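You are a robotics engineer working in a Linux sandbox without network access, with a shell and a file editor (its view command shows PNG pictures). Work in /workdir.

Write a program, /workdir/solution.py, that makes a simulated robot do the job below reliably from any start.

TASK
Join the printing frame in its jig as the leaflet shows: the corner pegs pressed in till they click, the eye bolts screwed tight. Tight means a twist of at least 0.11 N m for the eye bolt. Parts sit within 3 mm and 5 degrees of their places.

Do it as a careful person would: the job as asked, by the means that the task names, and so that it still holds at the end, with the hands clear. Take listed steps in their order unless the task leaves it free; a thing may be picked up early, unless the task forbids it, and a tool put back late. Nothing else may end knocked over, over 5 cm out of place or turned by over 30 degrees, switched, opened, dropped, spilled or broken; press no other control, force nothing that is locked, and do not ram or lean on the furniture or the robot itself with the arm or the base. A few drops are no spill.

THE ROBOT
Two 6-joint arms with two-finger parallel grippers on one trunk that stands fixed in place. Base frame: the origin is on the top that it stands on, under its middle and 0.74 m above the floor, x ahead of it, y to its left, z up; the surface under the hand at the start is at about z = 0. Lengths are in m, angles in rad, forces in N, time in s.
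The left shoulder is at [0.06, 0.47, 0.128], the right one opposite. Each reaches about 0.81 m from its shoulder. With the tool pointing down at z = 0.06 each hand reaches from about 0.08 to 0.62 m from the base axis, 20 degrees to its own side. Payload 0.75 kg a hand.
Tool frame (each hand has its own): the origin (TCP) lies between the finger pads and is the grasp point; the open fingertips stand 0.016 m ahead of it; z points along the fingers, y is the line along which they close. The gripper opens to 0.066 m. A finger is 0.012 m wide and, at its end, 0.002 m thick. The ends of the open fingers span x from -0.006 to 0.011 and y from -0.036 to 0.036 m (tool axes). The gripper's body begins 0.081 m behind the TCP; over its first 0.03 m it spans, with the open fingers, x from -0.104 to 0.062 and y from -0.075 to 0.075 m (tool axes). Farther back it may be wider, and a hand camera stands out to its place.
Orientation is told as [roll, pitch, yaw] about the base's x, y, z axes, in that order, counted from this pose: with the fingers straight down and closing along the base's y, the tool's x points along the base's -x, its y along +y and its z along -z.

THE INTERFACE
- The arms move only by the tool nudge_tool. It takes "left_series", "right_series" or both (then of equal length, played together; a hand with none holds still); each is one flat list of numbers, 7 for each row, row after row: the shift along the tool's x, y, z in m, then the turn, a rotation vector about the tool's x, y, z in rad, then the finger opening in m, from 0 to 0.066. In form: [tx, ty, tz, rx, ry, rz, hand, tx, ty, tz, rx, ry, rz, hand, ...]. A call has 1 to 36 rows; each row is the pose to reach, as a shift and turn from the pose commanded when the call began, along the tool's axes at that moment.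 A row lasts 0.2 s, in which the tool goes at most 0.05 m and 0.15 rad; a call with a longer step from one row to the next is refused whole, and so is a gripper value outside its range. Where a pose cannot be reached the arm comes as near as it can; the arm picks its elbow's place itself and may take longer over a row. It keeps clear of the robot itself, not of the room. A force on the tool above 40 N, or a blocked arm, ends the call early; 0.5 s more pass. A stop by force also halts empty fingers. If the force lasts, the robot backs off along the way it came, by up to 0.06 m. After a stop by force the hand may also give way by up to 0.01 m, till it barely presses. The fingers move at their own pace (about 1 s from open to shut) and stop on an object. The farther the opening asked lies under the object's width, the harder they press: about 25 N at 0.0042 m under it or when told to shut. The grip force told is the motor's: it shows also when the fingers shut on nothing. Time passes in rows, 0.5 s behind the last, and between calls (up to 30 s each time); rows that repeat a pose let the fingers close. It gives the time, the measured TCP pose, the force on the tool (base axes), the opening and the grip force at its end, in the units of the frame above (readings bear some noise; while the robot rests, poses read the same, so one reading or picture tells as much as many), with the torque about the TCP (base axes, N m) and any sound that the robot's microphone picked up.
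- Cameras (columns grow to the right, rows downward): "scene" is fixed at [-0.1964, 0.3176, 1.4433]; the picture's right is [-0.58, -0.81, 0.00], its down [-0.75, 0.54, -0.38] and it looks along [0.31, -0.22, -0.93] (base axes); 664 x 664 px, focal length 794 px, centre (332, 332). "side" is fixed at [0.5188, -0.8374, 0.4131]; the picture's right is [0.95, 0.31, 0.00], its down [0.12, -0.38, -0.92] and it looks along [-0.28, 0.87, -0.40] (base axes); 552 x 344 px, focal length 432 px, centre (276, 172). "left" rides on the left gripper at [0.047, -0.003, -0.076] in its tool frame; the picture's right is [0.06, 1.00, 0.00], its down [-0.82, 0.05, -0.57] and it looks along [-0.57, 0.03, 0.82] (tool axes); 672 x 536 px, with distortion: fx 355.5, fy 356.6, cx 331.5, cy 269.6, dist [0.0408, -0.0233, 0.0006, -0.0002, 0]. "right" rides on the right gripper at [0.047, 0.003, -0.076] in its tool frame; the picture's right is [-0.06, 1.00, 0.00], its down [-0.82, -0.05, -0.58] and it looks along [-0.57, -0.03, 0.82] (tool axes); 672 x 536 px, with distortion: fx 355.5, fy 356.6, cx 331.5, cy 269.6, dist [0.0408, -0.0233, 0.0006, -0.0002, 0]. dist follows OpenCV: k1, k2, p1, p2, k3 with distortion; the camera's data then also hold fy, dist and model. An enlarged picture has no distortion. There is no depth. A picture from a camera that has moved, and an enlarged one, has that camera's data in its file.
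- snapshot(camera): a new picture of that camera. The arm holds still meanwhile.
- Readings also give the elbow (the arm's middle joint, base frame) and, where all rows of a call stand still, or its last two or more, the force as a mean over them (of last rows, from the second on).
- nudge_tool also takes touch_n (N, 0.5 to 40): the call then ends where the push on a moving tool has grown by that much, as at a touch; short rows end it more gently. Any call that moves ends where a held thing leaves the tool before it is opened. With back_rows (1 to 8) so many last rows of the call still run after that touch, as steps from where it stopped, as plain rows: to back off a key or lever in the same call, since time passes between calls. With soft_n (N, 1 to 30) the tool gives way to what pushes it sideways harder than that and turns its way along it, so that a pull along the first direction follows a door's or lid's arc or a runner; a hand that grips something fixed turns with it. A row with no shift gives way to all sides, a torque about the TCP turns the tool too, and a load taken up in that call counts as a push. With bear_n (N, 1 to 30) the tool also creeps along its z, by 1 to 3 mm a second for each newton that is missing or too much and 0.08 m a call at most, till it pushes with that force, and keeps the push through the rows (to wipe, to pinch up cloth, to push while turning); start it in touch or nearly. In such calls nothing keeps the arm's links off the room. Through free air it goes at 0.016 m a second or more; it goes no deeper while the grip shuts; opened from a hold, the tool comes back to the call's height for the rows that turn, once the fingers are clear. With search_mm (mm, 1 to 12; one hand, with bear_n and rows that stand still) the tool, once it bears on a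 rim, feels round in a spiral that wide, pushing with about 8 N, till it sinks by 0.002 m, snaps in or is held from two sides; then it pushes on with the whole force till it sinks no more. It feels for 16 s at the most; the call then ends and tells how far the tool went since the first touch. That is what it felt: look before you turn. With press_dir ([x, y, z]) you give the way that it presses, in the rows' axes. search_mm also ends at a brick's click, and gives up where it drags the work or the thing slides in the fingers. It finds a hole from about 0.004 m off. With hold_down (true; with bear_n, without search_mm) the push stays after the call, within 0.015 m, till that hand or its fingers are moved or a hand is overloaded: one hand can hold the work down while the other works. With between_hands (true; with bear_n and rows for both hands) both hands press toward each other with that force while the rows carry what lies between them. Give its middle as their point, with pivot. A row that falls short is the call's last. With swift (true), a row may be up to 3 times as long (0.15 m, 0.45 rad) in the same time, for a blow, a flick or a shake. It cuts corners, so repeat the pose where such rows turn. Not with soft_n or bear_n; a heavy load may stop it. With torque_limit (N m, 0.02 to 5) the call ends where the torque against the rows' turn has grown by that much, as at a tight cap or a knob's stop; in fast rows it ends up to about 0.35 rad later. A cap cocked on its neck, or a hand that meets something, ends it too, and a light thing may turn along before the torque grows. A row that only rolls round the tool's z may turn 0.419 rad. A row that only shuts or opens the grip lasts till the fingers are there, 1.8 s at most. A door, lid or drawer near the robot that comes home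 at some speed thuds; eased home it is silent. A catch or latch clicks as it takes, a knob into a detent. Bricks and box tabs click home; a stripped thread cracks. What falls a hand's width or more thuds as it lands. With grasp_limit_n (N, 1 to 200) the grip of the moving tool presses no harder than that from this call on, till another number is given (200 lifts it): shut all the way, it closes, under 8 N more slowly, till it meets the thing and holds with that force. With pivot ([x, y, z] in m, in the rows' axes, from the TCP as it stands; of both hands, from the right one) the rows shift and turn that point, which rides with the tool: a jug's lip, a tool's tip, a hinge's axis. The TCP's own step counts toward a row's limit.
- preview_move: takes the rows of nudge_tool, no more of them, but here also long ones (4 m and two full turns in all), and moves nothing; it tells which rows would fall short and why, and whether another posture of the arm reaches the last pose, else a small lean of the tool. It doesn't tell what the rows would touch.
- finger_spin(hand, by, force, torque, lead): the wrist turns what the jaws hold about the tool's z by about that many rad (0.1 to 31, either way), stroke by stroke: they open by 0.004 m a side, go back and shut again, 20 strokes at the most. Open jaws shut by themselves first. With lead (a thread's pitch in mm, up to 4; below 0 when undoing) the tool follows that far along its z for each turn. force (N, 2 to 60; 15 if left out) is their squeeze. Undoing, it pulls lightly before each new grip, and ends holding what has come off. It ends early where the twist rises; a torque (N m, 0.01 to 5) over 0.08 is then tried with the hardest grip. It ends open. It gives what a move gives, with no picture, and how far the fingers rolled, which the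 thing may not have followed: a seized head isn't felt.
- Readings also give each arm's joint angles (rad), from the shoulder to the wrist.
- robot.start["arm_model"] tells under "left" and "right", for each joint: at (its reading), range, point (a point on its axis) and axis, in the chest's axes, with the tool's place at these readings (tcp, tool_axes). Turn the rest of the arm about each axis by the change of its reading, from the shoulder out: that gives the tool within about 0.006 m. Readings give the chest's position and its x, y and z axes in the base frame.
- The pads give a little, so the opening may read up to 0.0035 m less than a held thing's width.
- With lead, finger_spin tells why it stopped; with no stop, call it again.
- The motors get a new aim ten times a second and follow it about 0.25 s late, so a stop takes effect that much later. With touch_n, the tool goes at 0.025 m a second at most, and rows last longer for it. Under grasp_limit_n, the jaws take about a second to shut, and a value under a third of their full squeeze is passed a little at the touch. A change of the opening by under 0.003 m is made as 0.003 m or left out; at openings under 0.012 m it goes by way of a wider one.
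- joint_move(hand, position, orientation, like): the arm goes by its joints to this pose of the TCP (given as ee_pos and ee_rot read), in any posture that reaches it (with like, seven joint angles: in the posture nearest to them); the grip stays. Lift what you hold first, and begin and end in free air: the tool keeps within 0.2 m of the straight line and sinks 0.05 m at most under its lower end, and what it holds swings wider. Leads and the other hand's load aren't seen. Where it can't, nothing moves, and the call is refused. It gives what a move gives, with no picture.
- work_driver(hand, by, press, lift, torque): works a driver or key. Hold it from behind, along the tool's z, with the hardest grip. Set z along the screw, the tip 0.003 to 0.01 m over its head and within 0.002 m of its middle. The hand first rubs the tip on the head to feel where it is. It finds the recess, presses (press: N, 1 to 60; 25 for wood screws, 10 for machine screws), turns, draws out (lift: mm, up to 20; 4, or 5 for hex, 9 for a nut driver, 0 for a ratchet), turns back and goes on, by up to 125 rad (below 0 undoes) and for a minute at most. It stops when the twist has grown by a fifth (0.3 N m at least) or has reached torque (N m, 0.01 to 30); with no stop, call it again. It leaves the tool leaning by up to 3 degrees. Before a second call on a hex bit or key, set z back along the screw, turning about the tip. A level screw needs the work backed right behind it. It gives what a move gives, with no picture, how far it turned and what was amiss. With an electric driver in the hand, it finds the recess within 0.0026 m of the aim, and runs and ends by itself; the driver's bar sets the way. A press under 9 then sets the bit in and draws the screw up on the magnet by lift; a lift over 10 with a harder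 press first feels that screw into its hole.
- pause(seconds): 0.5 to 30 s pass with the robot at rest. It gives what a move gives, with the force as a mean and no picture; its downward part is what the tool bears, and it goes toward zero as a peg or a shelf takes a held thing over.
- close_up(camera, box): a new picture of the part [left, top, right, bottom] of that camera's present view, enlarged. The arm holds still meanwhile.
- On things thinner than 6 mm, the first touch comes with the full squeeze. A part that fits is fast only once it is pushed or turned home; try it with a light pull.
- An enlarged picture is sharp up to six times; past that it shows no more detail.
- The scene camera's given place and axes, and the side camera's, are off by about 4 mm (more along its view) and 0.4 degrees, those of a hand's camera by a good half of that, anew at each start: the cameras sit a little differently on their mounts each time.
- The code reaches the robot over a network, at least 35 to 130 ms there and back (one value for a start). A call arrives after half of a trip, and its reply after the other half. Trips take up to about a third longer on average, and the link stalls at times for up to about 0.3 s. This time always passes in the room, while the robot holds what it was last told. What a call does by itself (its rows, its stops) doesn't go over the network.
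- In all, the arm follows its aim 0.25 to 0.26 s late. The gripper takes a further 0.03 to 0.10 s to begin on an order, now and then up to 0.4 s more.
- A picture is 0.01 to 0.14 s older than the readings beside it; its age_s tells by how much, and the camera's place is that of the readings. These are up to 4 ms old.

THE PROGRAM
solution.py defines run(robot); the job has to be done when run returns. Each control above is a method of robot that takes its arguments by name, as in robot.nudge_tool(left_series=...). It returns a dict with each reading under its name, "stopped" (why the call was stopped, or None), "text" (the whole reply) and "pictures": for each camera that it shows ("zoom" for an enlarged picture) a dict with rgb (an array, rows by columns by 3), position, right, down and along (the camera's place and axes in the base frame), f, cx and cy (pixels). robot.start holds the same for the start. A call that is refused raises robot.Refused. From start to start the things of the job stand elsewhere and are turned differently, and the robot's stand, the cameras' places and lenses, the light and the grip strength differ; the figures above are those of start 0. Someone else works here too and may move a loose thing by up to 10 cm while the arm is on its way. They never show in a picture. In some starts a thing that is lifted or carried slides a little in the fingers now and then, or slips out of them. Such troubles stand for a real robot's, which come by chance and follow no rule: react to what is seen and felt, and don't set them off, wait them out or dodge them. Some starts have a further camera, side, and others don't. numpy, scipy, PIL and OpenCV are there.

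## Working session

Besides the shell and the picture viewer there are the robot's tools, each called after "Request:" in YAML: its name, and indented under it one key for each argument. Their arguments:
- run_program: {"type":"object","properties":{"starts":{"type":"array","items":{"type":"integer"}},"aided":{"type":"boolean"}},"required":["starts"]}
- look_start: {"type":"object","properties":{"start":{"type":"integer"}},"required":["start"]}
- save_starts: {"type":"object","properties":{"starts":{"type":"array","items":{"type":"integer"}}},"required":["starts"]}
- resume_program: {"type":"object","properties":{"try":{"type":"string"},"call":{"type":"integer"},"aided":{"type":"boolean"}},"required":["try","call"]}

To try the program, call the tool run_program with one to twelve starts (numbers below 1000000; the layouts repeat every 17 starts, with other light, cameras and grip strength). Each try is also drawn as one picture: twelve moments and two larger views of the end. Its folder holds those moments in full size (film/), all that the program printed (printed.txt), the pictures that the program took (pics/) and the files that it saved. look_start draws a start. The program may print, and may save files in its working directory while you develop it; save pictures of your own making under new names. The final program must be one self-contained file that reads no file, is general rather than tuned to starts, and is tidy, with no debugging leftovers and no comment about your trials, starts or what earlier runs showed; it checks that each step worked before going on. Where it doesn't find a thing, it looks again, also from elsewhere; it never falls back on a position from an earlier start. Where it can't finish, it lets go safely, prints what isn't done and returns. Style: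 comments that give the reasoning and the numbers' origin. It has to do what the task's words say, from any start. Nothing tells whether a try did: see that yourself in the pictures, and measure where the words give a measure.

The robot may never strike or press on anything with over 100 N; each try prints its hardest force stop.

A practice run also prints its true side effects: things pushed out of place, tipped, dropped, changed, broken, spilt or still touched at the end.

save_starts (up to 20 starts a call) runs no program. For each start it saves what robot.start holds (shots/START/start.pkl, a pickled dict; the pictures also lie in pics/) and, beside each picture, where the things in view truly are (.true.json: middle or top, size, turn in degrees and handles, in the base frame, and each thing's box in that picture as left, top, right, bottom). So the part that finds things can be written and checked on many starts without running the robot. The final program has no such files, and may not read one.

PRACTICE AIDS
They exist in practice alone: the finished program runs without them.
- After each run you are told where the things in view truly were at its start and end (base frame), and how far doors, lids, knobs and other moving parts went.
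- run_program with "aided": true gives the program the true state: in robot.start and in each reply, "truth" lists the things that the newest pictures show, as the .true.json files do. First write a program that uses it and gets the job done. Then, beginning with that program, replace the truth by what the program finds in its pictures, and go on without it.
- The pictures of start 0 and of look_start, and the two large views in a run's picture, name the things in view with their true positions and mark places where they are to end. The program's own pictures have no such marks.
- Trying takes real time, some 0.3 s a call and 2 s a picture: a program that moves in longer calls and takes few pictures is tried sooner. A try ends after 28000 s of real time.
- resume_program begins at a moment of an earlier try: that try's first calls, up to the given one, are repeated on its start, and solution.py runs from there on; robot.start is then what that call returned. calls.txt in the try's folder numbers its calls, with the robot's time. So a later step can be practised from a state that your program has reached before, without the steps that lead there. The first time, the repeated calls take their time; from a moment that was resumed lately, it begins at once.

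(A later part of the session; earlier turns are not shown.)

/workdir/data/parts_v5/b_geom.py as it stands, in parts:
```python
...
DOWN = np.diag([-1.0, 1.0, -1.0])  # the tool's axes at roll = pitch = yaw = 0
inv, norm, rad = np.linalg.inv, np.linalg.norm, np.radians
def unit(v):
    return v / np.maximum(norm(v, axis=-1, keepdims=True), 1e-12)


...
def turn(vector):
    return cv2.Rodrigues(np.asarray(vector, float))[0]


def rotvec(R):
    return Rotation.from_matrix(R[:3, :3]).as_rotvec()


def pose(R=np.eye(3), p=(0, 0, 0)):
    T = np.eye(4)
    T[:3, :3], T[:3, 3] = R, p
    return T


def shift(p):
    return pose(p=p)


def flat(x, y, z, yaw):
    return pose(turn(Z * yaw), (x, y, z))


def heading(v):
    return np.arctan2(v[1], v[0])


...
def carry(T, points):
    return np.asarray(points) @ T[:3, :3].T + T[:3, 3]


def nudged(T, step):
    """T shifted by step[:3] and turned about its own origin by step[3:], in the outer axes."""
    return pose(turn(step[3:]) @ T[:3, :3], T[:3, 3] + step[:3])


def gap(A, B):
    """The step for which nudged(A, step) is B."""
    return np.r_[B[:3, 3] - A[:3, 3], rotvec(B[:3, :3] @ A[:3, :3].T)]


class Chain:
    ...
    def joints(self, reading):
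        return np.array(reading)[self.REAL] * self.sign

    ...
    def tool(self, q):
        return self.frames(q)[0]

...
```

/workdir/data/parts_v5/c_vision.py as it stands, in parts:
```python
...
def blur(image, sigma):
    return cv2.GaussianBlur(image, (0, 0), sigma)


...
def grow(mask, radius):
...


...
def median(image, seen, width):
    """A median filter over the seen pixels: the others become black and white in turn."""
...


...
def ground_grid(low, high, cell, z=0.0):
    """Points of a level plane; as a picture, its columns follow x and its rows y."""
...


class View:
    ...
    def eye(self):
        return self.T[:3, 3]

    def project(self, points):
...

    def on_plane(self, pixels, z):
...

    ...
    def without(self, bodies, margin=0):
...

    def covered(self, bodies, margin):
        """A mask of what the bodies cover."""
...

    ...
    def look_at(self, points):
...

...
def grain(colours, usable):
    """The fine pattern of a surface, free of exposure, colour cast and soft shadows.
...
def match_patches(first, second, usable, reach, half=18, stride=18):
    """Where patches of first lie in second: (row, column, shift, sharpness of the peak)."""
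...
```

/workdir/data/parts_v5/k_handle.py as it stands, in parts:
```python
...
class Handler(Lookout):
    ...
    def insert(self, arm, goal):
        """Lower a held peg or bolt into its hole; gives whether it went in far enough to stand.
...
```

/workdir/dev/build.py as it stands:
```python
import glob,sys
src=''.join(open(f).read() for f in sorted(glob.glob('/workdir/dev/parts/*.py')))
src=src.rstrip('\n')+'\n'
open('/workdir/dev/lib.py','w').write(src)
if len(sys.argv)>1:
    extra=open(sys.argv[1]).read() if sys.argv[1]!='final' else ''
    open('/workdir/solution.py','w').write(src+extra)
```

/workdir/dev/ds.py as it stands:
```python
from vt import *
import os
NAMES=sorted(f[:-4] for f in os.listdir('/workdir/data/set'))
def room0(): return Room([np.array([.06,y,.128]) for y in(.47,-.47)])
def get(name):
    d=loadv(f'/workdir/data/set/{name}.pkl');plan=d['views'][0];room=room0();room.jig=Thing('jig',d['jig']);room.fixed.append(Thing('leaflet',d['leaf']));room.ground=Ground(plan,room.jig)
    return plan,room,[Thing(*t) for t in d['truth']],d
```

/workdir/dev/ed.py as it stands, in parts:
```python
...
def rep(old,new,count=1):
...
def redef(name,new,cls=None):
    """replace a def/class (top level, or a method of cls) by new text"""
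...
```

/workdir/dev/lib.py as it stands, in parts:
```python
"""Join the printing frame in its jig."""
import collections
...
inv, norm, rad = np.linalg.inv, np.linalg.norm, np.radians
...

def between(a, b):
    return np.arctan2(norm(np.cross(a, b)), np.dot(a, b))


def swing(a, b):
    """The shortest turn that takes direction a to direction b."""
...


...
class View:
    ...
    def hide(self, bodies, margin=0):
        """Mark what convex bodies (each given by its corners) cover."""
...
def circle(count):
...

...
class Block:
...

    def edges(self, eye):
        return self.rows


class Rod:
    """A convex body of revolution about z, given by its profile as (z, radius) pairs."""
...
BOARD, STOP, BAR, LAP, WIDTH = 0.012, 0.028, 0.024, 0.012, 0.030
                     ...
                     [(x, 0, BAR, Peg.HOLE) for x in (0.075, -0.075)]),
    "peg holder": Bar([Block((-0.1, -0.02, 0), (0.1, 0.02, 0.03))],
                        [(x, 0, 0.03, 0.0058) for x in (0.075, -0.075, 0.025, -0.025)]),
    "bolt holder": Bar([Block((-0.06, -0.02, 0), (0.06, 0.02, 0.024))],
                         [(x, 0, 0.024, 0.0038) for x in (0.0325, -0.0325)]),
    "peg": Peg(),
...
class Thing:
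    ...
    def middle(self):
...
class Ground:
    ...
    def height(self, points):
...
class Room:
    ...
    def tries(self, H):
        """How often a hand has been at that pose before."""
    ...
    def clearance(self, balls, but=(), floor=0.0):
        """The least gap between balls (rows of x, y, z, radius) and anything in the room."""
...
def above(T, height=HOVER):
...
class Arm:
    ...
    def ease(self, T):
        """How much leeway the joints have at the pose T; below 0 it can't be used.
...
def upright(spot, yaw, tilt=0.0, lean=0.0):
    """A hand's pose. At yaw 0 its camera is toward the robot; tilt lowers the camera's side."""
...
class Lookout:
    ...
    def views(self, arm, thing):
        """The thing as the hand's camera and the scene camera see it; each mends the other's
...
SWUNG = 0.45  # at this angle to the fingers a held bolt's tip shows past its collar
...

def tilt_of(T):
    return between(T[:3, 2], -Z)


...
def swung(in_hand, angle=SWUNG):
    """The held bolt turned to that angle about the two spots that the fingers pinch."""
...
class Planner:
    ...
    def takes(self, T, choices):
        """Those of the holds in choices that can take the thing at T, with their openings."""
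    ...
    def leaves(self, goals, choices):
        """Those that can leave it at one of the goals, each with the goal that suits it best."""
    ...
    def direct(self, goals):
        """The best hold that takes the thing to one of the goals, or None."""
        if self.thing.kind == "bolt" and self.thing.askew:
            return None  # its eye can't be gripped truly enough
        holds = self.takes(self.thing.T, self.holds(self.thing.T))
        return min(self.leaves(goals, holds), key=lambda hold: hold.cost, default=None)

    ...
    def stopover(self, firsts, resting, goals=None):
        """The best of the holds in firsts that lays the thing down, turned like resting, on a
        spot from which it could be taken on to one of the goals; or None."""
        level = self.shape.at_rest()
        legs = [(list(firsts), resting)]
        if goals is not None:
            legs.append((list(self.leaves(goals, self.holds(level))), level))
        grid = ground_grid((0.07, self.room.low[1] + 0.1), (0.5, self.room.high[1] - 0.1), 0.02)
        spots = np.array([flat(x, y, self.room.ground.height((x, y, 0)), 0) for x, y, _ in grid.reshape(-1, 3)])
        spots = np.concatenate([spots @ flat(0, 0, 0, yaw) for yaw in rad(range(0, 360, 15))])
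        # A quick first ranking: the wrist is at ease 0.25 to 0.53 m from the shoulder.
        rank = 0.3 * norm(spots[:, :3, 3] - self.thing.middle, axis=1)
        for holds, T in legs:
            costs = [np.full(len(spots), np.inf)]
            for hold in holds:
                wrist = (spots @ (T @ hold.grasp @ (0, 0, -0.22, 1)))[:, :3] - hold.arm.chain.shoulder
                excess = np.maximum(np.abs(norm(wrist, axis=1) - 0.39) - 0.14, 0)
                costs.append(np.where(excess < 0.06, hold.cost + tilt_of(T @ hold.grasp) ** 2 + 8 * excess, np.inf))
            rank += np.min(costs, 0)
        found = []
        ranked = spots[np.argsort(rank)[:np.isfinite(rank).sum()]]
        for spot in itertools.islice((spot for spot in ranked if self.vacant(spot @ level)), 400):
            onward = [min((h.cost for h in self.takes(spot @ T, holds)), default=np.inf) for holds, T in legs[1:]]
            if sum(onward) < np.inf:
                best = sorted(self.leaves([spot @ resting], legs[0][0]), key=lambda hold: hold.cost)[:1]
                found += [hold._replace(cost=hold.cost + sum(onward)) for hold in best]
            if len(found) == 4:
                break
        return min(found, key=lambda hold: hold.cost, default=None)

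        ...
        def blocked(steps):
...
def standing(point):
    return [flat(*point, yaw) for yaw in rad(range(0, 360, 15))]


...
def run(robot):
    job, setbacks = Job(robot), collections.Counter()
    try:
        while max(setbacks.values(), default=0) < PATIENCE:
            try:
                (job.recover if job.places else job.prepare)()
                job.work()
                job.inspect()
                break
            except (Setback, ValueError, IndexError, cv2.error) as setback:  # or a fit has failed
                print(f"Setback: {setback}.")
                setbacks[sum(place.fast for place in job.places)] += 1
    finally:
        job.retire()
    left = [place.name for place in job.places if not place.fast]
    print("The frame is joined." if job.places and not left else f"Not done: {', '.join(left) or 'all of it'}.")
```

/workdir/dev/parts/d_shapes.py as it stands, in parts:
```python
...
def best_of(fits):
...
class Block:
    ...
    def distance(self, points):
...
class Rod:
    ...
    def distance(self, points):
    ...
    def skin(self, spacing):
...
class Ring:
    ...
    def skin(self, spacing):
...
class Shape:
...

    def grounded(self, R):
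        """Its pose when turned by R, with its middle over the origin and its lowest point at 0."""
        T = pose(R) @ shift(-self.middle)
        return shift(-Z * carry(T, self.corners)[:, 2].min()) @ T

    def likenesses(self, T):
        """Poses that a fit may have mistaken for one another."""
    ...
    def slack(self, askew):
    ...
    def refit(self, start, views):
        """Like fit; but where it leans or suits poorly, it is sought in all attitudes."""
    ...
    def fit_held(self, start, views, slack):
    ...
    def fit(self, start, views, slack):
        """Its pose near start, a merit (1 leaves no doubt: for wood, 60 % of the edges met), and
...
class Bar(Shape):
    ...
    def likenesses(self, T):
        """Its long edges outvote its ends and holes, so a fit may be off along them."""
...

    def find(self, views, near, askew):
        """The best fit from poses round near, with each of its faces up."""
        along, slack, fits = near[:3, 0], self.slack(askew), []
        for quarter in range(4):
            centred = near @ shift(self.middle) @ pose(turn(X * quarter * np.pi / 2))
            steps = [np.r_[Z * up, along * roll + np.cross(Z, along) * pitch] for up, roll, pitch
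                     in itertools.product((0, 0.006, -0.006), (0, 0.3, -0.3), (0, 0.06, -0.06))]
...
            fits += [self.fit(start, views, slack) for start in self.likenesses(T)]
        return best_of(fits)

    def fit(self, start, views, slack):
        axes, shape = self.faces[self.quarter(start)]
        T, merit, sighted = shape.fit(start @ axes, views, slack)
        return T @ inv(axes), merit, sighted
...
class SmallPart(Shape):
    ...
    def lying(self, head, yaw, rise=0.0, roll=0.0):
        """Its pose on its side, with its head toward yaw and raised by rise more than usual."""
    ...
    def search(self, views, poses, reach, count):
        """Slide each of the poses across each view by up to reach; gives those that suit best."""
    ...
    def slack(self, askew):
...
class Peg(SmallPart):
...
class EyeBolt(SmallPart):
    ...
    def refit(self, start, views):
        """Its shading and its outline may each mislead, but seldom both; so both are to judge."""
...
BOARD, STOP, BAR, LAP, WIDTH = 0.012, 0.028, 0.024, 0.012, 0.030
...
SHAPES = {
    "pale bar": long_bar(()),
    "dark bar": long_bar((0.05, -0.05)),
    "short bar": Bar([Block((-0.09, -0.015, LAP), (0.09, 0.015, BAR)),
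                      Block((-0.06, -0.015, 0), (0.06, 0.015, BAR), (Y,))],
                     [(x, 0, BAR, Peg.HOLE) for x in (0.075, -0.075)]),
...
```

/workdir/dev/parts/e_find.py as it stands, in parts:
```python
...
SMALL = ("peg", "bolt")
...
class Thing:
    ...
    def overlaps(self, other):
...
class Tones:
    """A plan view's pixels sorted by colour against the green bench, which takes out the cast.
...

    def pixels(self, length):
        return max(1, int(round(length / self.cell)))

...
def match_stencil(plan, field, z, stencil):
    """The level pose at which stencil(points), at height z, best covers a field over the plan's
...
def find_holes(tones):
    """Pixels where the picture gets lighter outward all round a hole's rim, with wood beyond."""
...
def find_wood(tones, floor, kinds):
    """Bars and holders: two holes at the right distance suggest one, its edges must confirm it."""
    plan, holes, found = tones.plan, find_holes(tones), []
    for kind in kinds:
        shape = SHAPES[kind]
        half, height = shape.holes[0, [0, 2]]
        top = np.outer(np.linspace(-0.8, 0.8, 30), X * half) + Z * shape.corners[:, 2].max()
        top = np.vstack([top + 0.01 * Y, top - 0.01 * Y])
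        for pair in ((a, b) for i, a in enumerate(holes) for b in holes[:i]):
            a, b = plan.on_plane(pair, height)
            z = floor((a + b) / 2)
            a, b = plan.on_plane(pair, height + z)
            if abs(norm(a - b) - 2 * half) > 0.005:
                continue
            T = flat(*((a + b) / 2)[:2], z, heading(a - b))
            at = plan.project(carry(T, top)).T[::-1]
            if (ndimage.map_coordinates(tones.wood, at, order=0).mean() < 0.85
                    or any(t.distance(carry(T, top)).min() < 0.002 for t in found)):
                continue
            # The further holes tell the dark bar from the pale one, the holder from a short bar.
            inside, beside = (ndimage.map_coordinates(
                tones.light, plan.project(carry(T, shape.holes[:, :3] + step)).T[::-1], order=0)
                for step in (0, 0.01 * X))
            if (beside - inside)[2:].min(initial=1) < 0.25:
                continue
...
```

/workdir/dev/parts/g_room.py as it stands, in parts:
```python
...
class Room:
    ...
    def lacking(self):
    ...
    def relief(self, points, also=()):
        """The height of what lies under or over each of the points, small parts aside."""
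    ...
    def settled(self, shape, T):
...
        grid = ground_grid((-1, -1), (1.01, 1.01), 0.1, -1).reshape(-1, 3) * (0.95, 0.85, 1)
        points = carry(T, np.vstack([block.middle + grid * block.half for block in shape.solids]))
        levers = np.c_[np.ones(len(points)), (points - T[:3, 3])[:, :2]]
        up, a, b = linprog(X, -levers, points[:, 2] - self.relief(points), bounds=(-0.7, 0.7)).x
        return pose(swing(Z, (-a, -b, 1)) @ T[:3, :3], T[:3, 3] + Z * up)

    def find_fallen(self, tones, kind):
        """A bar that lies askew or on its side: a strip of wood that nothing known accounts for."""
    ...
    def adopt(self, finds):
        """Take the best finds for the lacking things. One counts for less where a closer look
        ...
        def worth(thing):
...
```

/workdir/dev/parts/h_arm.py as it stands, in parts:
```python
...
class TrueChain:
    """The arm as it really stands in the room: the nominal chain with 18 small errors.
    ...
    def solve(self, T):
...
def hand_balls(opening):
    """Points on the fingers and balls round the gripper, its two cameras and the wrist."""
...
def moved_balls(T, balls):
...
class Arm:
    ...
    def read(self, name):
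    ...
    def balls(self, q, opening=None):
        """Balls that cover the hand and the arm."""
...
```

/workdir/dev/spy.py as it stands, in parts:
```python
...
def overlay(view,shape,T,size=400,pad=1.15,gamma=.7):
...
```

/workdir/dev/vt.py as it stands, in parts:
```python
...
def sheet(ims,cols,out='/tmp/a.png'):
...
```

```bash
cd /workdir/dev; cp -r parts ../data/parts_v5; cat > lp.py <<'EOF'
"""line patch: '@d73' or '@d73-75' then the new text"""
import sys,re,glob
items=re.findall(r'^@([a-z])(\d+)(?:-(\d+))?\n(.*?)(?=^@[a-z]\d|\Z)',sys.stdin.read(),re.S|re.M)
for f,a,b,text in sorted(items,key=lambda i:-int(i[1])):
    p=glob.glob('/workdir/dev/parts/%s_*.py'%f)[0];L=open(p).read().splitlines(True)
    L[int(a)-1:int(b or a)]=[text];open(p,'w').write(''.join(L))
EOF
./py lp.py <<'EOF'
@d73
            outward, upward = faces.sum(0)
            rows.append(np.c_[n * r + Z * z, np.cross(Z, n), n * outward + Z * upward])
@d76-77
                spread = np.arccos(grazing / aside / faces[0, 0])
                for way in (-1, 1):
                    n = turn(Z * (heading(eye) + way * spread))[:, 0]
@d190-191
            through = [(x, 0, max(block.top_at(x) for block in rolled), r)
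                       for x, _, _, r in holes if quarter == 2]
@d211
            starts = [nudged(centred, step) @ shift(-self.middle) for step in steps]
            T = best_of(self.fit(start, views, slack) for start in starts)[0]
@d292
        points, area = carry(T, skin[:, :3]), skin[:, 3:] @ T[:3, :3].T
        shank = skin[:, 2] < self.SHANK
@d312
        # Pixels for each metre of a shift. The last row keeps a height that one view leaves open.
@d321
            score = sum(score for _, score in peaks) / (1 + (discord / 5) ** 2)
            ranked.append((score, shift(solve @ offsets) @ T))
@d326-328
        poses = [self.lying(carry(near, Z * self.HEAD), yaw, *lean)
                 for yaw in headings(15) for lean in (self.LEANS if askew else [(0, 0)])]
        starts = self.search(views, poses, 0.011, 3 + 2 * askew)
        return best_of(self.fit(T, views, self.slack(askew)) for T in starts)
@d384
    LEANS = list(itertools.product((-1.1, -0.7, -0.3, 0.1, 0.5), (-1, -0.5, 0, 0.5, 1, 1.6)))
@d403-404
        starts = [start, *self.likenesses(super().refit(start, views)[0])]
        fits = [self.fit(T, views, slack) for T in starts]
        return best_of((T, (merit + self.fit_held(T, views, slack / 3)[1]) / 2, sighted)
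                       for T, merit, sighted in fits)
@d444
        explained = shared * abs(shared) / (expected * present + 1)
        return T, explained / 0.42 * min(1, sighted / 0.75), sighted
@d481
    sighted = seen[:, middle - 3:middle + 4].all(1)
    return pixels + offset[:, None] * normal, normal, merit[i, k], sighted
@d484
def fit_edges(shape, start, views, slack, reaches=(0.003, 0.002, 0.0012, 0.0008, 0.0008),
              first=(0, 0, 0)):
@d493
    shifts = basis[:3]
    x = np.linalg.solve(shifts.T @ shifts + 1e-6 * np.eye(basis.shape[1]), shifts.T @ first)
@d535
               [(x, 0, LAP, Peg.HOLE) for x in (0.105, -0.105)]
               + [(x, 0, BAR, EyeBolt.HOLE) for x in inserts])
@e70
        """How well a field of directions (times order) points outward all round each pixel."""
@e87-88
    grid = ground_grid((-0.2, -0.9), (0.9, 0.9), cell, z)
    spots = ground_grid((-0.2, -0.2), (0.2, 0.2), cell, z)
    pixels = plan.project(grid).astype(np.float32)
    field = cv2.remap(blur(field.astype(np.float32), 2), pixels, None, cv2.INTER_LINEAR)
@e92
        T = flat(*(grid[v, u] - spots[0, 0]), yaw)
        best = best_of([best, (T, value / (weights > 0).sum())])
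@e102
        bare = shape.distance(points + 0.008 * Z) > 0
        return np.where((board < 0) & bare, 1, -2 * (board < 0.009))
@e166
    narrow, broad = ((light - median(light, seen, tones.pixels(width))) / 18
                     for width in (0.012, 0.05))
@f58
        grains = [grain(colours, usable) for colours in patterns]
        for i, j, offset, weight in match_patches(*grains, usable, reach):
@g36-37
        things = [self.jig] + self.fixed + self.things if things is None else things
        bodies = [body for thing in things for body in thing.bodies()[thing is self.jig:]]
@g88
        big = [thing for thing in (self.jig, *self.things, *also) if thing.kind not in SMALL]
        inside = np.any([thing.distance(columns) < 0 for thing in big], 0)
@g92
        """The level pose T of a bar, let down and tipped till its middle is as low as it gets."""
@g110
        half = shape.corners.max(0) + (0, -0.001, 1)
        T, share = match_stencil(plan, field, 0.02, lambda points: (np.abs(points) < half).all(-1))
@g113
            for along, aside in ground_grid((-3, -2), (4, 3), 1).reshape(-1, 3)[:, :2] * 0.0045:
@g136
                if (sum(t.kind == kind for t in sure) < wanted[kind]
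                        and all(t.distance(head) > 0.008 for t in sure)):
@g145
        wooden = [kind for kind in self.lacking() if kind not in SMALL]
        self.adopt(find_wood(tones, self.ground.height, wooden))
@g158
            letdowns = sum(t.kind == thing.kind and t.overlaps(thing) for t in self.refuted)
            return thing.merit - 0.2 * letdowns
@g161
            if (self.lacking()[thing.kind] and worth(thing) > 0.5
                    and not any(map(thing.overlaps, self.things))):
@h30
        self.chain.upper = chain.upper * (1 + errors[6])
        self.chain.fore = chain.fore * (1 + errors[7])
@h46-47
               for d in (0, 0.006, 0.012, 0.019, 0.027, 0.04, 0.06)
               for y in (0.1 * d, 0.002 + 0.45 * d) for x in (-1, 0, 1) for way in (1, -1)]
@h74
        # The camera sits some millimetres off its told place; the fingers in view show where.
@h83
        R = Rotation.from_euler("xyz", self.read("ee_rot")).as_matrix()
        T = pose(R @ DOWN, self.read("ee_pos"))
@h108-109
        opening = max(self.opening, self.width) if opening is None else opening
        links = np.vstack([np.linspace(*joints[1:3], 5)[3:], np.linspace(*joints[2:4], 6)])
        return np.vstack([moved_balls(self.true.hand(q), hand_balls(round(opening, 3))),
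@h137-138
        camera, steps = self.hand @ self.mount, np.eye(len(self.doubt)) * 1e-5
        chains = [TrueChain(self.chain, self.true.errors + step) for step in steps]
        return np.array([gap(camera, c.hand(self.q) @ self.mount) for c in chains]).T / 1e-5
@h177
        rows = [(*T[:3, 3], *rotvec(T), self.opening) for T in steps]
        return {f"{self.side}_series": np.ravel(rows).tolist()}
@h210
        nearly = np.abs(goal - self.q) <= (0.0008, 0.0012, 0.0015, 0.002, 0.002, 0.002)
        way = np.sign(goal - self.q) * ~nearly
@h214
            hand=self.side, position=tool[:3, 3].tolist(),
            like=np.insert(aim * self.chain.sign, 2, 0).tolist(),
@h219
            miss = np.clip(goal - self.q, -0.008, 0.008)
            self.trim += miss * np.array([0.3 * way ** 2, 0.07 * way])
@h244-245
        shares = [norm(steps[:, :3], axis=1) / 0.036, norm(steps[:, 3:], axis=1) / 0.11,
                  np.abs(np.diff(path, axis=0)).max(1) / 0.15]
        rows = np.r_[0, np.cumsum(np.max(shares, 0))]
@h253-254
        loads = [moved_balls(self.true.hand(q) @ self.in_hand, load) for q in path]
        return np.concatenate([[self.balls(q) for q in path], loads], 1)
@h259-260
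        lifts, pulls = (0.02, 0.06, 0.12, 0.2, 0.35), (0, 0.15, -0.15, 0.35, -0.35, 0.6)
        ways = sorted(itertools.product(lifts, pulls), key=lambda way: 4 * way[0] + abs(way[1]))
@h287
        """The robot keeps a hand up to 4 cm off its own stand, so near there it is asked."""
@h290
        if all((t.distance(balls[:, :3]) - balls[:, 3]).min() > 0.04 for t in self.room.stands):
EOF
for f in d_shapes e_find f_locate g_room h_arm; do ./py -c "import ast;ast.parse(open('parts/$f.py').read())"; done; sed -n '39,42p;76,77p;98,99p;176,183p' parts/j_plan.py; sed -n '228,229p' parts/k_handle.py; sed -n '18,20p;161,162p;174,175p;207,210p' parts/l_job.py
```

```text
            for along, depth, yaw, tilt in itertools.product((0, 0.02, -0.02, 0.04, -0.04), (0.015, 0.009),
                                                             (0, np.pi), (0, 0.25, -0.25, 0.5, -0.5)):
                yield (12 * abs(along) + 60 * (0.015 - depth),
                       axes @ upright((along, 0, top - depth), yaw, tilt), 2 * half)
            balls = np.vstack([hold.arm.balls(low, opening), hold.arm.balls(low, opening + spare - 0.002),
                               hold.arm.balls(high, opening) + (0, 0, 0, 0.004)])
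                    yield hold._replace(cost=hold.cost + costs[k] + 0.5 * norm(gap(hold.grasp, grasp)[3:]),
                                        goal=goals[k], release=release)
            cost = (100 * blocked(np.outer((0.2, 0.5, 1), way)) + 20 * blocked(way + circle(8) * 0.02)
                    + 3 * norm(spot + way - room.jig.middle))
            for arm, yaw, tilt in itertools.product(self.arms, rad(range(0, 360, 30)), (0, 0.35, -0.35)):
                path = [upright(spot + way * share, yaw, tilt) for share in (0, 0.5, 1)]
                strain = max(self.strain(arm, H) for H in path)
                if strain < np.inf and room.clearance(np.vstack([arm.balls(arm.true.solve(H), 0) for H in path]),
                                                      [thing]) > 0.001:
                    choices.append((cost + strain + room.tries(path[-1]), arm, path[0], way))
            T = min((upright((0, 0, 0), 0, tilt) @ arm.in_hand for tilt in np.linspace(-0.6, 0.5, 23)),
                    key=lambda T: abs(T[2, along]))
        ends = SHAPES[self.kind].holes[:2, :3]
        return T[2, 2] > 0.99 and any(norm(carry(T, ends[::way]) - carry(self.T, ends), axis=1).max() < 0.0028
                                      for way in (1, -1))
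        poses = [(arm, upright(top, yaw, tilt)) for arm in self.arms for yaw in rad(range(0, 360, 30))
                 for tilt in (0, 0.15, 0.3)]
                if ("snap" in arm.reply["text"] or arm.reply["stopped"] or proud < 0.002
                        or arm.read("force")[2] > (15 if proud > 0.0095 else 35)):  # it stops at 40 N
        end = flat(*tip, heading(outward * excess) + np.pi / 2)
        path = [shift(-(outward + Z) * 0.003 * left) @ end @ pose(turn(X * left * np.clip(excess, -lean, lean)))
                @ inv(swung(arm.in_hand, SWUNG + left * excess))
                for left in np.linspace(1, 0, 3 + int(abs(excess) / 0.25))]
```

```bash
cd /workdir/dev; ./py lp.py <<'EOF'
@i28
        """A part of the scene camera's view, enlarged, with the arms and a margin blanked out."""
@i33
            view.hide([(x, y, z) + circle(10) * (1.1 * r + margin) for x, y, z, r in balls if r])
@i70
        for arm, yaw, tilt in itertools.product(self.arms, headings(60), (0, -0.35, -0.7)):
@i103
        others = [t.middle for t in room.things if t.kind not in SMALL and not t.mounted]
        for spot in [*lost, *lost, *corners, *others]:
@i115
        looks = (0.36, 0, 0, 0), (0.3, 0.3, 1.4, -0.5), (0.45, 0.2, -0.6, 0.3)
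        for out, swing_by, yaw, tilt in looks:
@j39-40
            alongs, tilts = (0, 0.02, -0.02, 0.04, -0.04), (0, 0.25, -0.25, 0.5, -0.5)
            depths, yaws = (0.015, 0.009), headings(180)
            for along, depth, yaw, tilt in itertools.product(alongs, depths, yaws, tilts):
@j44-46
        corners, sites = carry(T, self.shape.corners), self.shape.SITES
        floor = max(corners[:, 2].min(), self.room.ground.height(corners).min())
        yaws, tilts = headings(30 if abs(T[2, 2]) > 0.9 else 180), self.shape.TILTS
        for (along, askew, width, cost), yaw, tilt in itertools.product(sites, yaws, tilts):
@j76
            balls = np.vstack([hold.arm.balls(low, opening),
                               hold.arm.balls(low, opening + spare - 0.002),
@j98-99
                    cost = hold.cost + costs[k] + 0.5 * norm(gap(hold.grasp, grasp)[3:])
                    yield hold._replace(cost=cost, goal=goals[k], release=release)
@j119
        lane = lane and outside.max() < 0.01 and self.thing.kind not in SMALL
        if outside.min() < 0.015 and not lane:
@j131
        grid[..., 2] = self.room.ground.height(grid)
        spots = np.array([shift(point) for point in grid.reshape(-1, 3)])
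@j138-140
                H, shoulder = T @ hold.grasp, hold.arm.chain.shoulder
                out = norm((spots @ (H @ (0, 0, -0.22, 1)))[:, :3] - shoulder, axis=1)
                excess = np.maximum(np.abs(out - 0.39) - 0.14, 0)
                cost = hold.cost + tilt_of(H) ** 2 + 8 * excess
                costs.append(np.where(excess < 0.06, cost, np.inf))
@j145-148
            onward = sum(min((hold.cost for hold in self.takes(spot @ T, holds)), default=np.inf)
                         for holds, T in legs[1:])
            hold = onward < np.inf and cheapest(self.leaves([spot @ resting], legs[0][0]))
            if hold:
                found.append(hold._replace(cost=hold.cost + onward))
@j176-183
            cost = (100 * blocked(np.outer((0.2, 0.5, 1), way))
                    + 20 * blocked(way + circle(8) * 0.02) + 3 * norm(spot + way - room.jig.middle))
            for arm, yaw, tilt in itertools.product(self.arms, headings(30), (0, 0.35, -0.35)):
                path = [upright(spot + way * share, yaw, tilt) for share in (0, 0.5, 1)]
                strain = max(self.strain(arm, H) for H in path)
                gaps = (room.clearance(arm.balls(arm.true.solve(H), 0), [thing]) for H in path)
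                if strain < np.inf and min(gaps) > 0.001:
                    choices.append((cost + strain + room.tries(path[-1]), arm, path[0], way))
@k70-71
                thing.T = pose(swing(before[:3, 2], thing.T[:3, 2]) @ before[:3, :3],
                               thing.T[:3, 3])
            change = gap(before @ hold.grasp, thing.T @ hold.grasp)
            if (np.abs(change) < np.repeat([0.003, 0.15], 3)).all():
@k108-109
        tips = np.array([0, 0.07, -0.07, 0.15, -0.15, 0.25, -0.25]) * (1 + (thing.kind in SMALL))
        for tip, drop in itertools.product(tips, (0, 0.004, 0.008)):
            start = above(H, -drop) @ pose(turn(Y * tip)) @ arm.in_hand
@k122
        another of the goals may then suit better. Gives the hold as it ends, and the views."""
@k128
            true = between(arm.held.T[:3, 2], hold.goal[:3, 2]) < 0.08
            if true and arm.ease(hold.goal @ hold.grasp) > -0.05:
@k152
        # It may have slid down in the fingers instead; a bolt that has bitten mustn't be pulled.
@k154
        miss = norm(gap(goal, arm.held.T)[:5] * (1, 1, 1, 0.03, 0.03))
        if arm.held.merit > 0.8 and miss < 0.0035:
@k228-229
            hands = [upright((0, 0, 0), 0, tilt) for tilt in np.linspace(-0.6, 0.5, 23)]
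            T = min((H @ arm.in_hand for H in hands), key=lambda T: abs(T[2, along]))
@l19-20
        misses = [norm(carry(T, ends[::way]) - carry(self.T, ends), axis=1) for way in (1, -1)]
        return T[2, 2] > 0.99 and np.max(misses, 1).min() < 0.0028
@l66
        bars = [thing for thing in self.room.things if thing.mounted]
        holes = np.vstack([carry(bar.T, bar.shape.holes[:, :3]) for bar in bars])
@l81
            margin = 0.03 if thing.kind in SMALL else 0.012
            if thing is not but and (bar.distance(points) < margin).any():
@l83
                goals = [T for to in self.places if to.kind == thing.kind for T in self.goals(to)]
@l148
        slack = (0.001, 0.001, 0.003, 0.02, 0.02, 0.2)
        T, merit, _ = best_of(head.fit(T, views, slack) for T in starts)
@l161-162
        poses = [(arm, upright(top, yaw, tilt))
                 for arm in self.arms for yaw in headings(30) for tilt in (0, 0.15, 0.3)]
@l174-175
                most = 15 if proud > 0.0095 else 35  # the robot stops at 40 N
                if ("snap" in arm.reply["text"] or arm.reply["stopped"] or proud < 0.002
                        or arm.read("force")[2] > most):
@l208-209
        lean = np.clip(excess, -lean, lean)
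        path = [shift(-(outward + Z) * 0.003 * left) @ end @ pose(turn(X * left * lean))
                @ inv(swung(arm.in_hand, SWUNG + left * excess))
@l218-219
        alongs, leans = (0, 0.025, -0.025), (0.7, 0.85, 1.0)
        for bar, side, along, lean in itertools.product(bars, (1, -1), alongs, leans):
            tip = carry(bar.T, (along, side * (WIDTH / 2 + 0.0027), BAR - 0.008))
            outward = side * bar.T[:3, 1]
@l227
                    worth = min(ease, 0.4) - 0.3 * lean - norm(tip - arm.hand[:3, 3]) / 2
                    ways.append((worth, path, outward))
@l274
            # A call's aim scatters with its turn, so the hand is centred anew twice on the way.
@l277
                count = 2 + int(abs(goal - arm.aim[5]) / 0.1)
                rows = np.linspace(arm.aim, np.r_[arm.aim[:5], goal], count)
@l333
    if left or not job.places:
        print(f"Not done: {', '.join(left) or 'all of it'}.")
    else:
        print("The frame is joined.")
EOF
cat > e_tmp.py <<'EOF'
from ed import *
rep('''def between(a, b):''','''def headings(step):
    """All round, at that many degrees apart."""
    return rad(range(0, 360, step))


def between(a, b):''')
rep('''    def edges(self, eye):
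        return self.rows


class Rod:''','''    def top_at(self, x):
        return (self.middle[2] + self.half[2]) * (abs(x - self.middle[0]) < self.half[0])

    def edges(self, eye):
        return self.rows


class Rod:''')
rep('''def tilt_of(T):''','''def cheapest(holds):
    return min(holds, key=lambda hold: hold.cost, default=None)


def tilt_of(T):''')
rep('''min(self.leaves(goals, holds), key=lambda hold: hold.cost, default=None)''','cheapest(self.leaves(goals, holds))')
rep('''min(found, key=lambda hold: hold.cost, default=None)''','cheapest(found)')
rep('''spots @ flat(0, 0, 0, yaw) for yaw in rad(range(0, 360, 15))''','spots @ flat(0, 0, 0, yaw) for yaw in headings(15)')
rep('''flat(*point, yaw) for yaw in rad(range(0, 360, 15))''','flat(*point, yaw) for yaw in headings(15)')
rep('''0.03))],
                        [(x, 0, 0.03''','''0.03))],
                      [(x, 0, 0.03''')
rep('''0.024))],
                         [(x, 0, 0.024''','''0.024))],
                       [(x, 0, 0.024''')
rep('''"""Join the printing frame in its jig."""''','''"""Join the printing frame in its jig, in the leaflet's order: the two long bars, the two short
ones on top, four pegs pressed in till they snap, two eye bolts screwed tight.

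The scene camera gives a plan of the bench, in which the parts are found by their shapes. The
arms' readings are some millimetres and degrees off, so each picture from a hand is matched to
that plan and corrects a model of its arm. Every part is looked at before it is taken, in the
fingers, and in its place. After any setback the hands are emptied, the things are found anew
and the work goes on from where it stands.

The file runs from the bottom up: poses, pictures, shapes, finding, moving, planning, the job.
"""''')
EOF
./py e_tmp.py; ./py build.py x_job.py; awk 'length>100{print FILENAME":"FNR": "$0}' parts/*.py; cat > lint.py <<'EOF'
import ast,builtins,re,symtable
src=open('/workdir/dev/lib.py').read();t=ast.parse(src);top=symtable.symtable(src,'l','exec');G={s.get_name() for s in top.get_symbols() if s.is_assigned() or s.is_imported() or s.is_namespace()}
def walk(s):
    for y in s.get_symbols():
        if y.is_global() and y.is_referenced() and y.get_name() not in G and not hasattr(builtins,y.get_name()): print('undefined',y.get_name(),s.get_name())
    for c in s.get_children(): walk(c)
walk(top)
for n in ast.walk(t):
    if isinstance(n,(ast.FunctionDef,ast.ClassDef)):
        if len(re.findall(r'\b%s\b'%n.name,src))<2 and n.name!='run': print('unused',n.name)
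    if isinstance(n,ast.FunctionDef):
        N=[x for x in ast.walk(n) if isinstance(x,ast.Name)];u={x.id for x in N if isinstance(x.ctx,ast.Store)}-{x.id for x in N if isinstance(x.ctx,ast.Load)}-{'_'}
        if u: print('unused local',n.name,u)
for g in G:
    if len(re.findall(r'\b%s\b'%g,src))<2: print('unused',g)
EOF
./py lint.py; ./py t_set.py 038_20_02 038_26_01 038_34_02 038_30_06 | cut -c1-250; ./py t_clear.py 038_start30 2>&1 | tail -4
```

```text
unused run
038_20_02 33s  | bolt* m1.05 e2 a0.13 | MISSED dark bar [0.43 0.16 0.03]
038_26_01 7s  | peg m0.96 e1 a1.55
038_30_06 3s 
038_34_02 50s  | dark bar m1.09 e123 a0.86 | pale bar* m1.23 e125 a0.86 | MISSED pale bar [0.22 0.27 0.01] | MISSED dark bar [0.34 0.29 0.03]
   2 -34 [0.23 0.05 0.02] #232 step r z9.0 [-0.2 0. -0.2 -0.3 2.4 1.2] F [-0.8 0. 0.4] M1 w44.1
   3 -11 [0.27 0.17 0.02] #225 step r z22.7 [ 0.1 -0. -0.5 -2.9 2.1 3.7] F [0.7 0.7 1.4] M-4 w44.1 *
   3 -11 [0.27 0.17 0.02] #226 step r z17.3 [-0. -0.4 0.1 -1.6 2. -2.7] F [0. 0. 1.9] M1 w44.1 *
   3 -11 [0.27 0.16 0.02] #227 step r z12.0 [ 0.3 -0.2 -0.2 1.5 -4.6 3.2] F [0.6 0. 1.7] M-2 w44.1 *
```

```bash
cd /workdir/dev; cat > t_tmp.py <<'EOF'
from ds import *
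from multiprocessing import Pool
def one(n):
    plan,room,truth,d=get(n);tones=Tones(plan);out=[]
    for k in('dark bar','pale bar'):
        t=[t for t in truth if t.kind==k][0];p=plan.project(carry(t.T,[(x,y,.024) for x in np.linspace(-.08,.08,30) for y in(-.008,.008)])).astype(int)
        v=np.array([a[p[:,1],p[:,0]] for a in(tones.light,tones.red,tones.warm)]);out+=[*np.median(v,1),np.median(v[1]-.4*v[2])]
    return out
N=[n for n in NAMES if n[0]=='K' or n.endswith(('_01','_02','_03'))];R=np.array(Pool(2).map(one,N))
print(np.percentile(R,[0,5,50,95,100],axis=0))
ims=[]
for n in('038_20_02','038_20_03','038_20_07','038_34_02','038_34_03','038_30_03','038_4_05','038_25_02'):
    plan,room,truth,d=get(n);t=max((t for t in truth if 'bar' in t.kind),key=lambda t:t.middle[2]*(abs(t.middle[2]-.024)>.001));c=plan.project(t.middle).astype(int)
    im=plan.rgb.copy();w=Tones(plan).wood;im[grow(w,1)&~w]=(255,0,0);ims.append(cv2.resize(im[c[1]-250:c[1]+250,c[0]-250:c[0]+250],(350,350),interpolation=cv2.INTER_AREA))
sheet(ims,4)
EOF
./py t_tmp.py
```

```text
[[-0.64  0.    0.01  0.   -0.23  0.03  0.02  0.02]
 [-0.59  0.48  0.65  0.21 -0.01  0.35  0.61  0.08]
 [-0.35  0.54  0.81  0.22  0.07  0.38  0.74  0.09]
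 [-0.24  0.57  0.86  0.23  0.16  0.41  0.78  0.1 ]
 [-0.18  0.58  0.9   0.23  0.18  0.42  0.81  0.11]]
```

View /tmp/a.png

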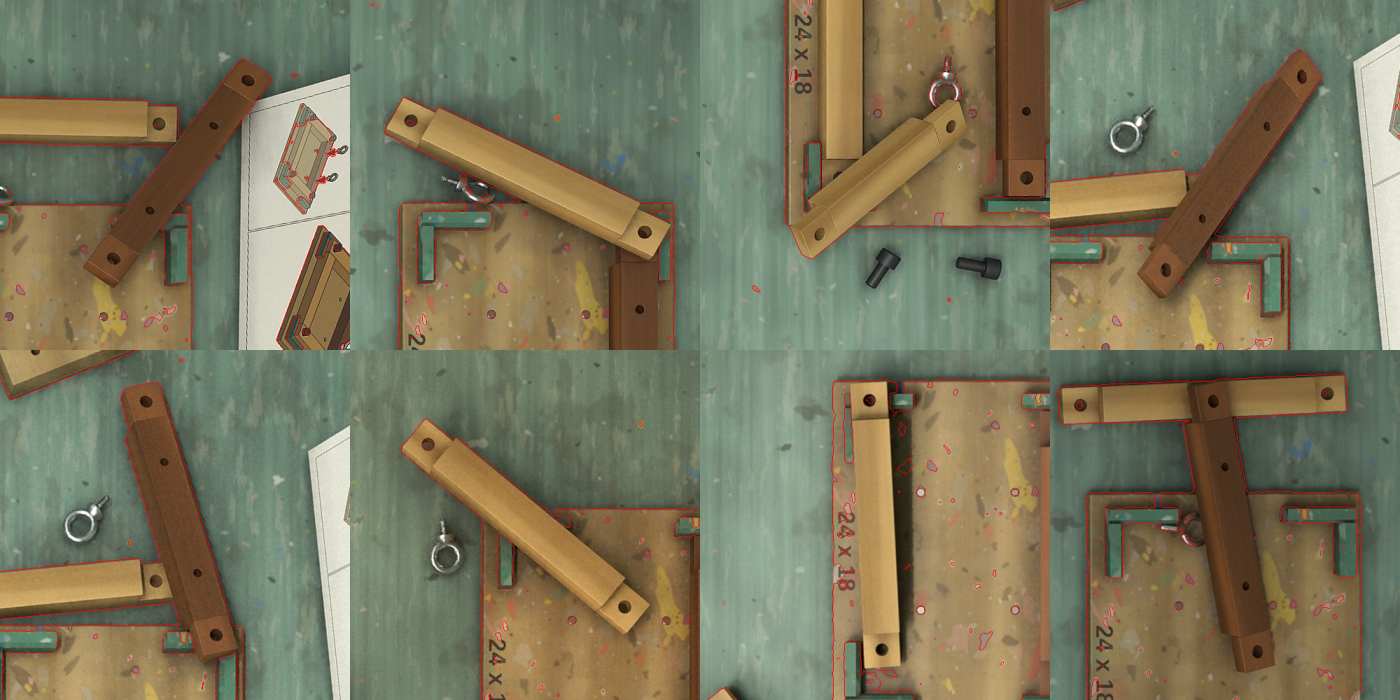

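```bash
cd /workdir/dev; cat > t_fall.py <<'EOF'
from ds import *
from multiprocessing import Pool
cv2.setNumThreads(1)
def one(n):
    plan,room,truth,d=get(n);p0,r0,tr0,_=get(d['first']);r0.things=tr0;room.ground.plan=p0.without(r0.bodies(),4)
    t=max((t for t in truth if 'bar' in t.kind),key=lambda t:t.middle[2]*(abs(t.middle[2]-.024)>.001))
    room.things=[o for o in truth if o is not t and o.kind not in SMALL];t0=time.time()
    S=[];ms=lib.match_stencil
    lib.match_stencil=lambda *a:S.append(ms(*a)) or S[-1]
    F=room.find_fallen(Tones(plan.without(room.bodies(things=room.fixed),1)),t.kind);lib.match_stencil=ms
    b=max(F,key=lambda f:f.merit,default=None)
    print(n,t.kind,'share %.2f'%S[0][1],b and ('%.2f'%b.merit,(b.middle-t.middle)*1e3,np.degrees(between(b.T[:3,2],Z)).round()),'%.0fs'%(time.time()-t0),flush=True)
    return np.vstack([overlay(plan,t.shape,T,220,1.2) for T in(S[0][0],b.T if b else S[0][0])])
sheet(Pool(2).map(one,('038_20_02','038_20_03','038_20_07','038_34_02','038_34_03','038_30_03','038_4_05','038_25_02')+(('038_25_07','038_25_08','038_34_05','038_4_02') if sys.argv[1:] else ())),8)
EOF
./py t_fall.py
```

```text
038_20_03 pale bar share 0.83 None 24s
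038_20_02 dark bar share 0.75 None 24s
038_20_07 short bar share 0.47 None 17s
038_34_02 dark bar share 0.89 ('1.25', array([ 1.66,  2.09, -5.47]), np.float64(156.0)) 24s
038_34_03 dark bar share 0.90 None 24s
038_30_03 pale bar share 0.68 None 25s
038_4_05 pale bar share 0.49 None 25s
038_25_02 dark bar share 0.90 ('1.29', array([0.19, 2.65, 7.74]), np.float64(87.0)) 25s
```

View /tmp/a.png

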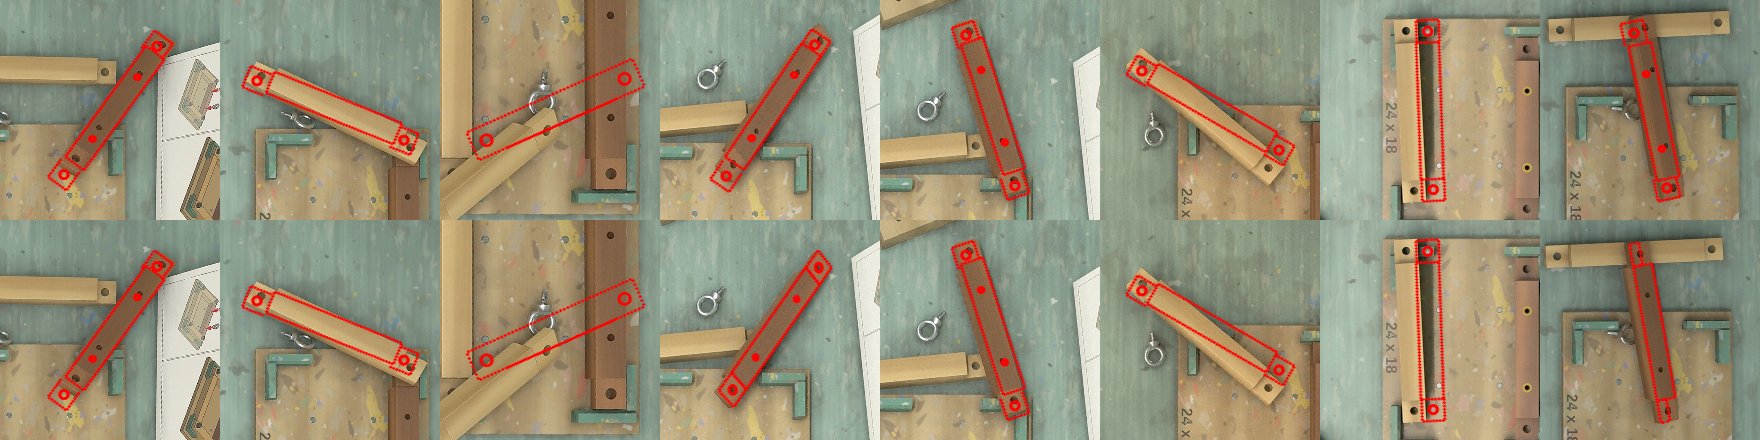

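```bash
cd /workdir/dev; cat > e_tmp.py <<'EOF'
from ed import *
redef('find_fallen','''
    def poses_by_holes(self, tones, kind):
        """Poses that put a bar's end holes on two that are seen, however it is raised or rolled."""
        faces, wood = SHAPES[kind].faces[::2], tones.wood_of(kind)
        heights = ground_grid((0.012, 0.012), (0.07, 0.07), 0.009).reshape(-1, 3, 1)[:, :2]
        for pair in itertools.combinations(find_holes(tones), 2):
            if wood[tuple(np.linspace(*pair).astype(int).T[::-1])].mean() < 0.7:
                continue
            for (axes, face), z, roll in itertools.product(faces, heights, np.arange(-2, 3) / 4):
                a, b = tones.plan.on_plane(pair, z)
                if abs(norm(a - b) - 2 * face.holes[0, 0]) < 0.002:
                    R = swing((a - b) * (1, 1, 0), a - b) @ turn(Z * heading(a - b))
                    T = pose(R @ turn(X * roll), (a + b) / 2) @ shift(-Z * face.holes[0, 2])
                    points = carry(T, face.underside())
                    if abs((points[:, 2] - self.relief(points)).min()) < 0.006:
                        yield T @ inv(axes)

    def poses_by_strip(self, tones, kind):
        """Poses that lay a bar on a strip of wood that nothing known accounts for."""
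        plan, shape = tones.plan, SHAPES[kind]
        board = plan.covered(self.jig.bodies()[:1], 3) & (plan.hidden == 0)
        # On the jig's board, which is wood as well, it shows as a change since the first plan.
        pixels = ground_grid((0, 0), plan.hidden.shape[::-1], 1)[..., :2]
        before, mapped = self.ground.plan.look_at(plan.on_plane(pixels, BOARD))
        change = blur(np.log((plan.rgb + 8.0) / (before + 8)), 2)
        change = (change - np.median(change[mapped & (plan.hidden == 0)], 0)).mean(-1)
        changed = change < -0.1 if kind == "dark bar" else change > 0.08
        field = np.where(tones.wood_of(kind) & (changed | ~(board & mapped)), 1, -1)
        field *= plan.without(self.bodies(), 2).hidden == 0
        half = shape.corners.max(0) + (0, -0.001, 1)
        T, share = match_stencil(plan, field, 0.02, lambda points: (np.abs(points) < half).all(-1))
        steps = ground_grid((-3, -2), (4, 3), 1).reshape(-1, 3) * 0.0045 if share > 0.25 else ()
        for (axes, face), step in itertools.product(shape.faces, steps):
            start = T @ shift(step)
            pixel = plan.project(start[:3, 3] + 0.02 * Z)
            for _ in range(2):  # it has to stay where it is seen, however high it lies
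                middle = carry(self.settled(face, start), face.middle)
                start = shift(plan.on_plane(pixel, middle[2]) - middle) @ start
            yield self.settled(face, start) @ inv(axes)

    def find_fallen(self, tones, kind):
        """A bar that lies askew, or with the wrong face up."""
        shape, found = SHAPES[kind], []
        for poses in (self.poses_by_holes, self.poses_by_strip):
            if all(thing.merit < shape.SURE for thing in found):
                fits = [shape.fit(T, [tones.plan], shape.slack(True)) for T in poses(tones, kind)]
                found += [Thing(kind, T, merit) for T, merit, _ in fits if merit > 0.95]
        return found
''','Room')
rep('''        grid = ground_grid((-1, -1), (1.01, 1.01), 0.1, -1).reshape(-1, 3) * (0.95, 0.85, 1)
        points = carry(T, np.vstack([block.middle + grid * block.half for block in shape.solids]))
''','''        points = carry(T, shape.underside())
''')
rep('''    def grounded(self, R):''','''    def underside(self):
        grid = ground_grid((-1, -1), (1.01, 1.01), 0.1, -1).reshape(-1, 3) * (0.95, 0.85, 1)
        return np.vstack([block.middle + grid * block.half for block in self.solids])

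    def grounded(self, R):''')
rep('''    def pixels(self, length):''','''    def wood_of(self, kind):
        """By this measure the dark bar has 0.22, and the pale ones 0.09."""
        return self.wood & ((self.red - 0.4 * self.warm > 0.155) == (kind == "dark bar"))

    def pixels(self, length):''')
rep('''        shape = SHAPES[kind]
        half, height = shape.holes''','''        shape, wood = SHAPES[kind], tones.wood_of(kind)
        half, height = shape.holes''')
rep('''ndimage.map_coordinates(tones.wood, at, order=0).mean() < 0.85''','''ndimage.map_coordinates(wood, at, order=0).mean() < 0.8''')
redef('find','''
    def find(self, views, near, askew):
        """The best fit from poses round near, with each face up, and nearer or farther."""
        along, slack, fits = near[:3, 0], self.slack(askew), []
        sight = unit(views[-1].eye - near[:3, 3])
        steps = [np.r_[sight * depth, along * roll + np.cross(Z, along) * pitch]
                 for depth in np.arange(-2, 4) * 0.007
                 for roll in (0, 0.3, -0.3) for pitch in (0, 0.07, -0.07)]
        for quarter in range(4):
            centred = near @ shift(self.middle) @ pose(turn(X * quarter * np.pi / 2))
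            starts = [nudged(centred, step) @ shift(-self.middle) for step in steps]
            T = best_of(self.fit(start, views, slack) for start in starts)[0]
            fits += [self.fit(start, views, slack) for start in self.likenesses(T)]
        return best_of(fits)
''','Bar')
EOF
./py e_tmp.py; ./py build.py x_job.py; ./py lint.py; sed -i 's/    S=\[\];ms/    S=[(t.T,0)];ms/; s/S\[0\]/S[-1]/g' t_fall.py; ./py t_fall.py all
```

```text
unused run
038_20_02 dark bar share 0.00 ('1.58', array([-1.08, -0.59,  2.29]), np.float64(164.0)) 7s
038_20_03 pale bar share 0.00 ('1.65', array([-1.47, -1.56,  5.  ]), np.float64(8.0)) 273s
038_34_03 dark bar share 0.00 ('1.67', array([ 0.28,  0.44, -0.49]), np.float64(173.0)) 23s
038_20_07 short bar share 0.00 ('1.65', array([-1.2 ,  0.2 ,  1.75]), np.float64(30.0)) 418s
038_34_02 dark bar share 0.00 ('1.59', array([ 0.96,  1.21, -3.27]), np.float64(155.0)) 9s
Still running in the background as job /tmp/bash_jobs.1000/7e68c3a64a68 (pid 11830).
```

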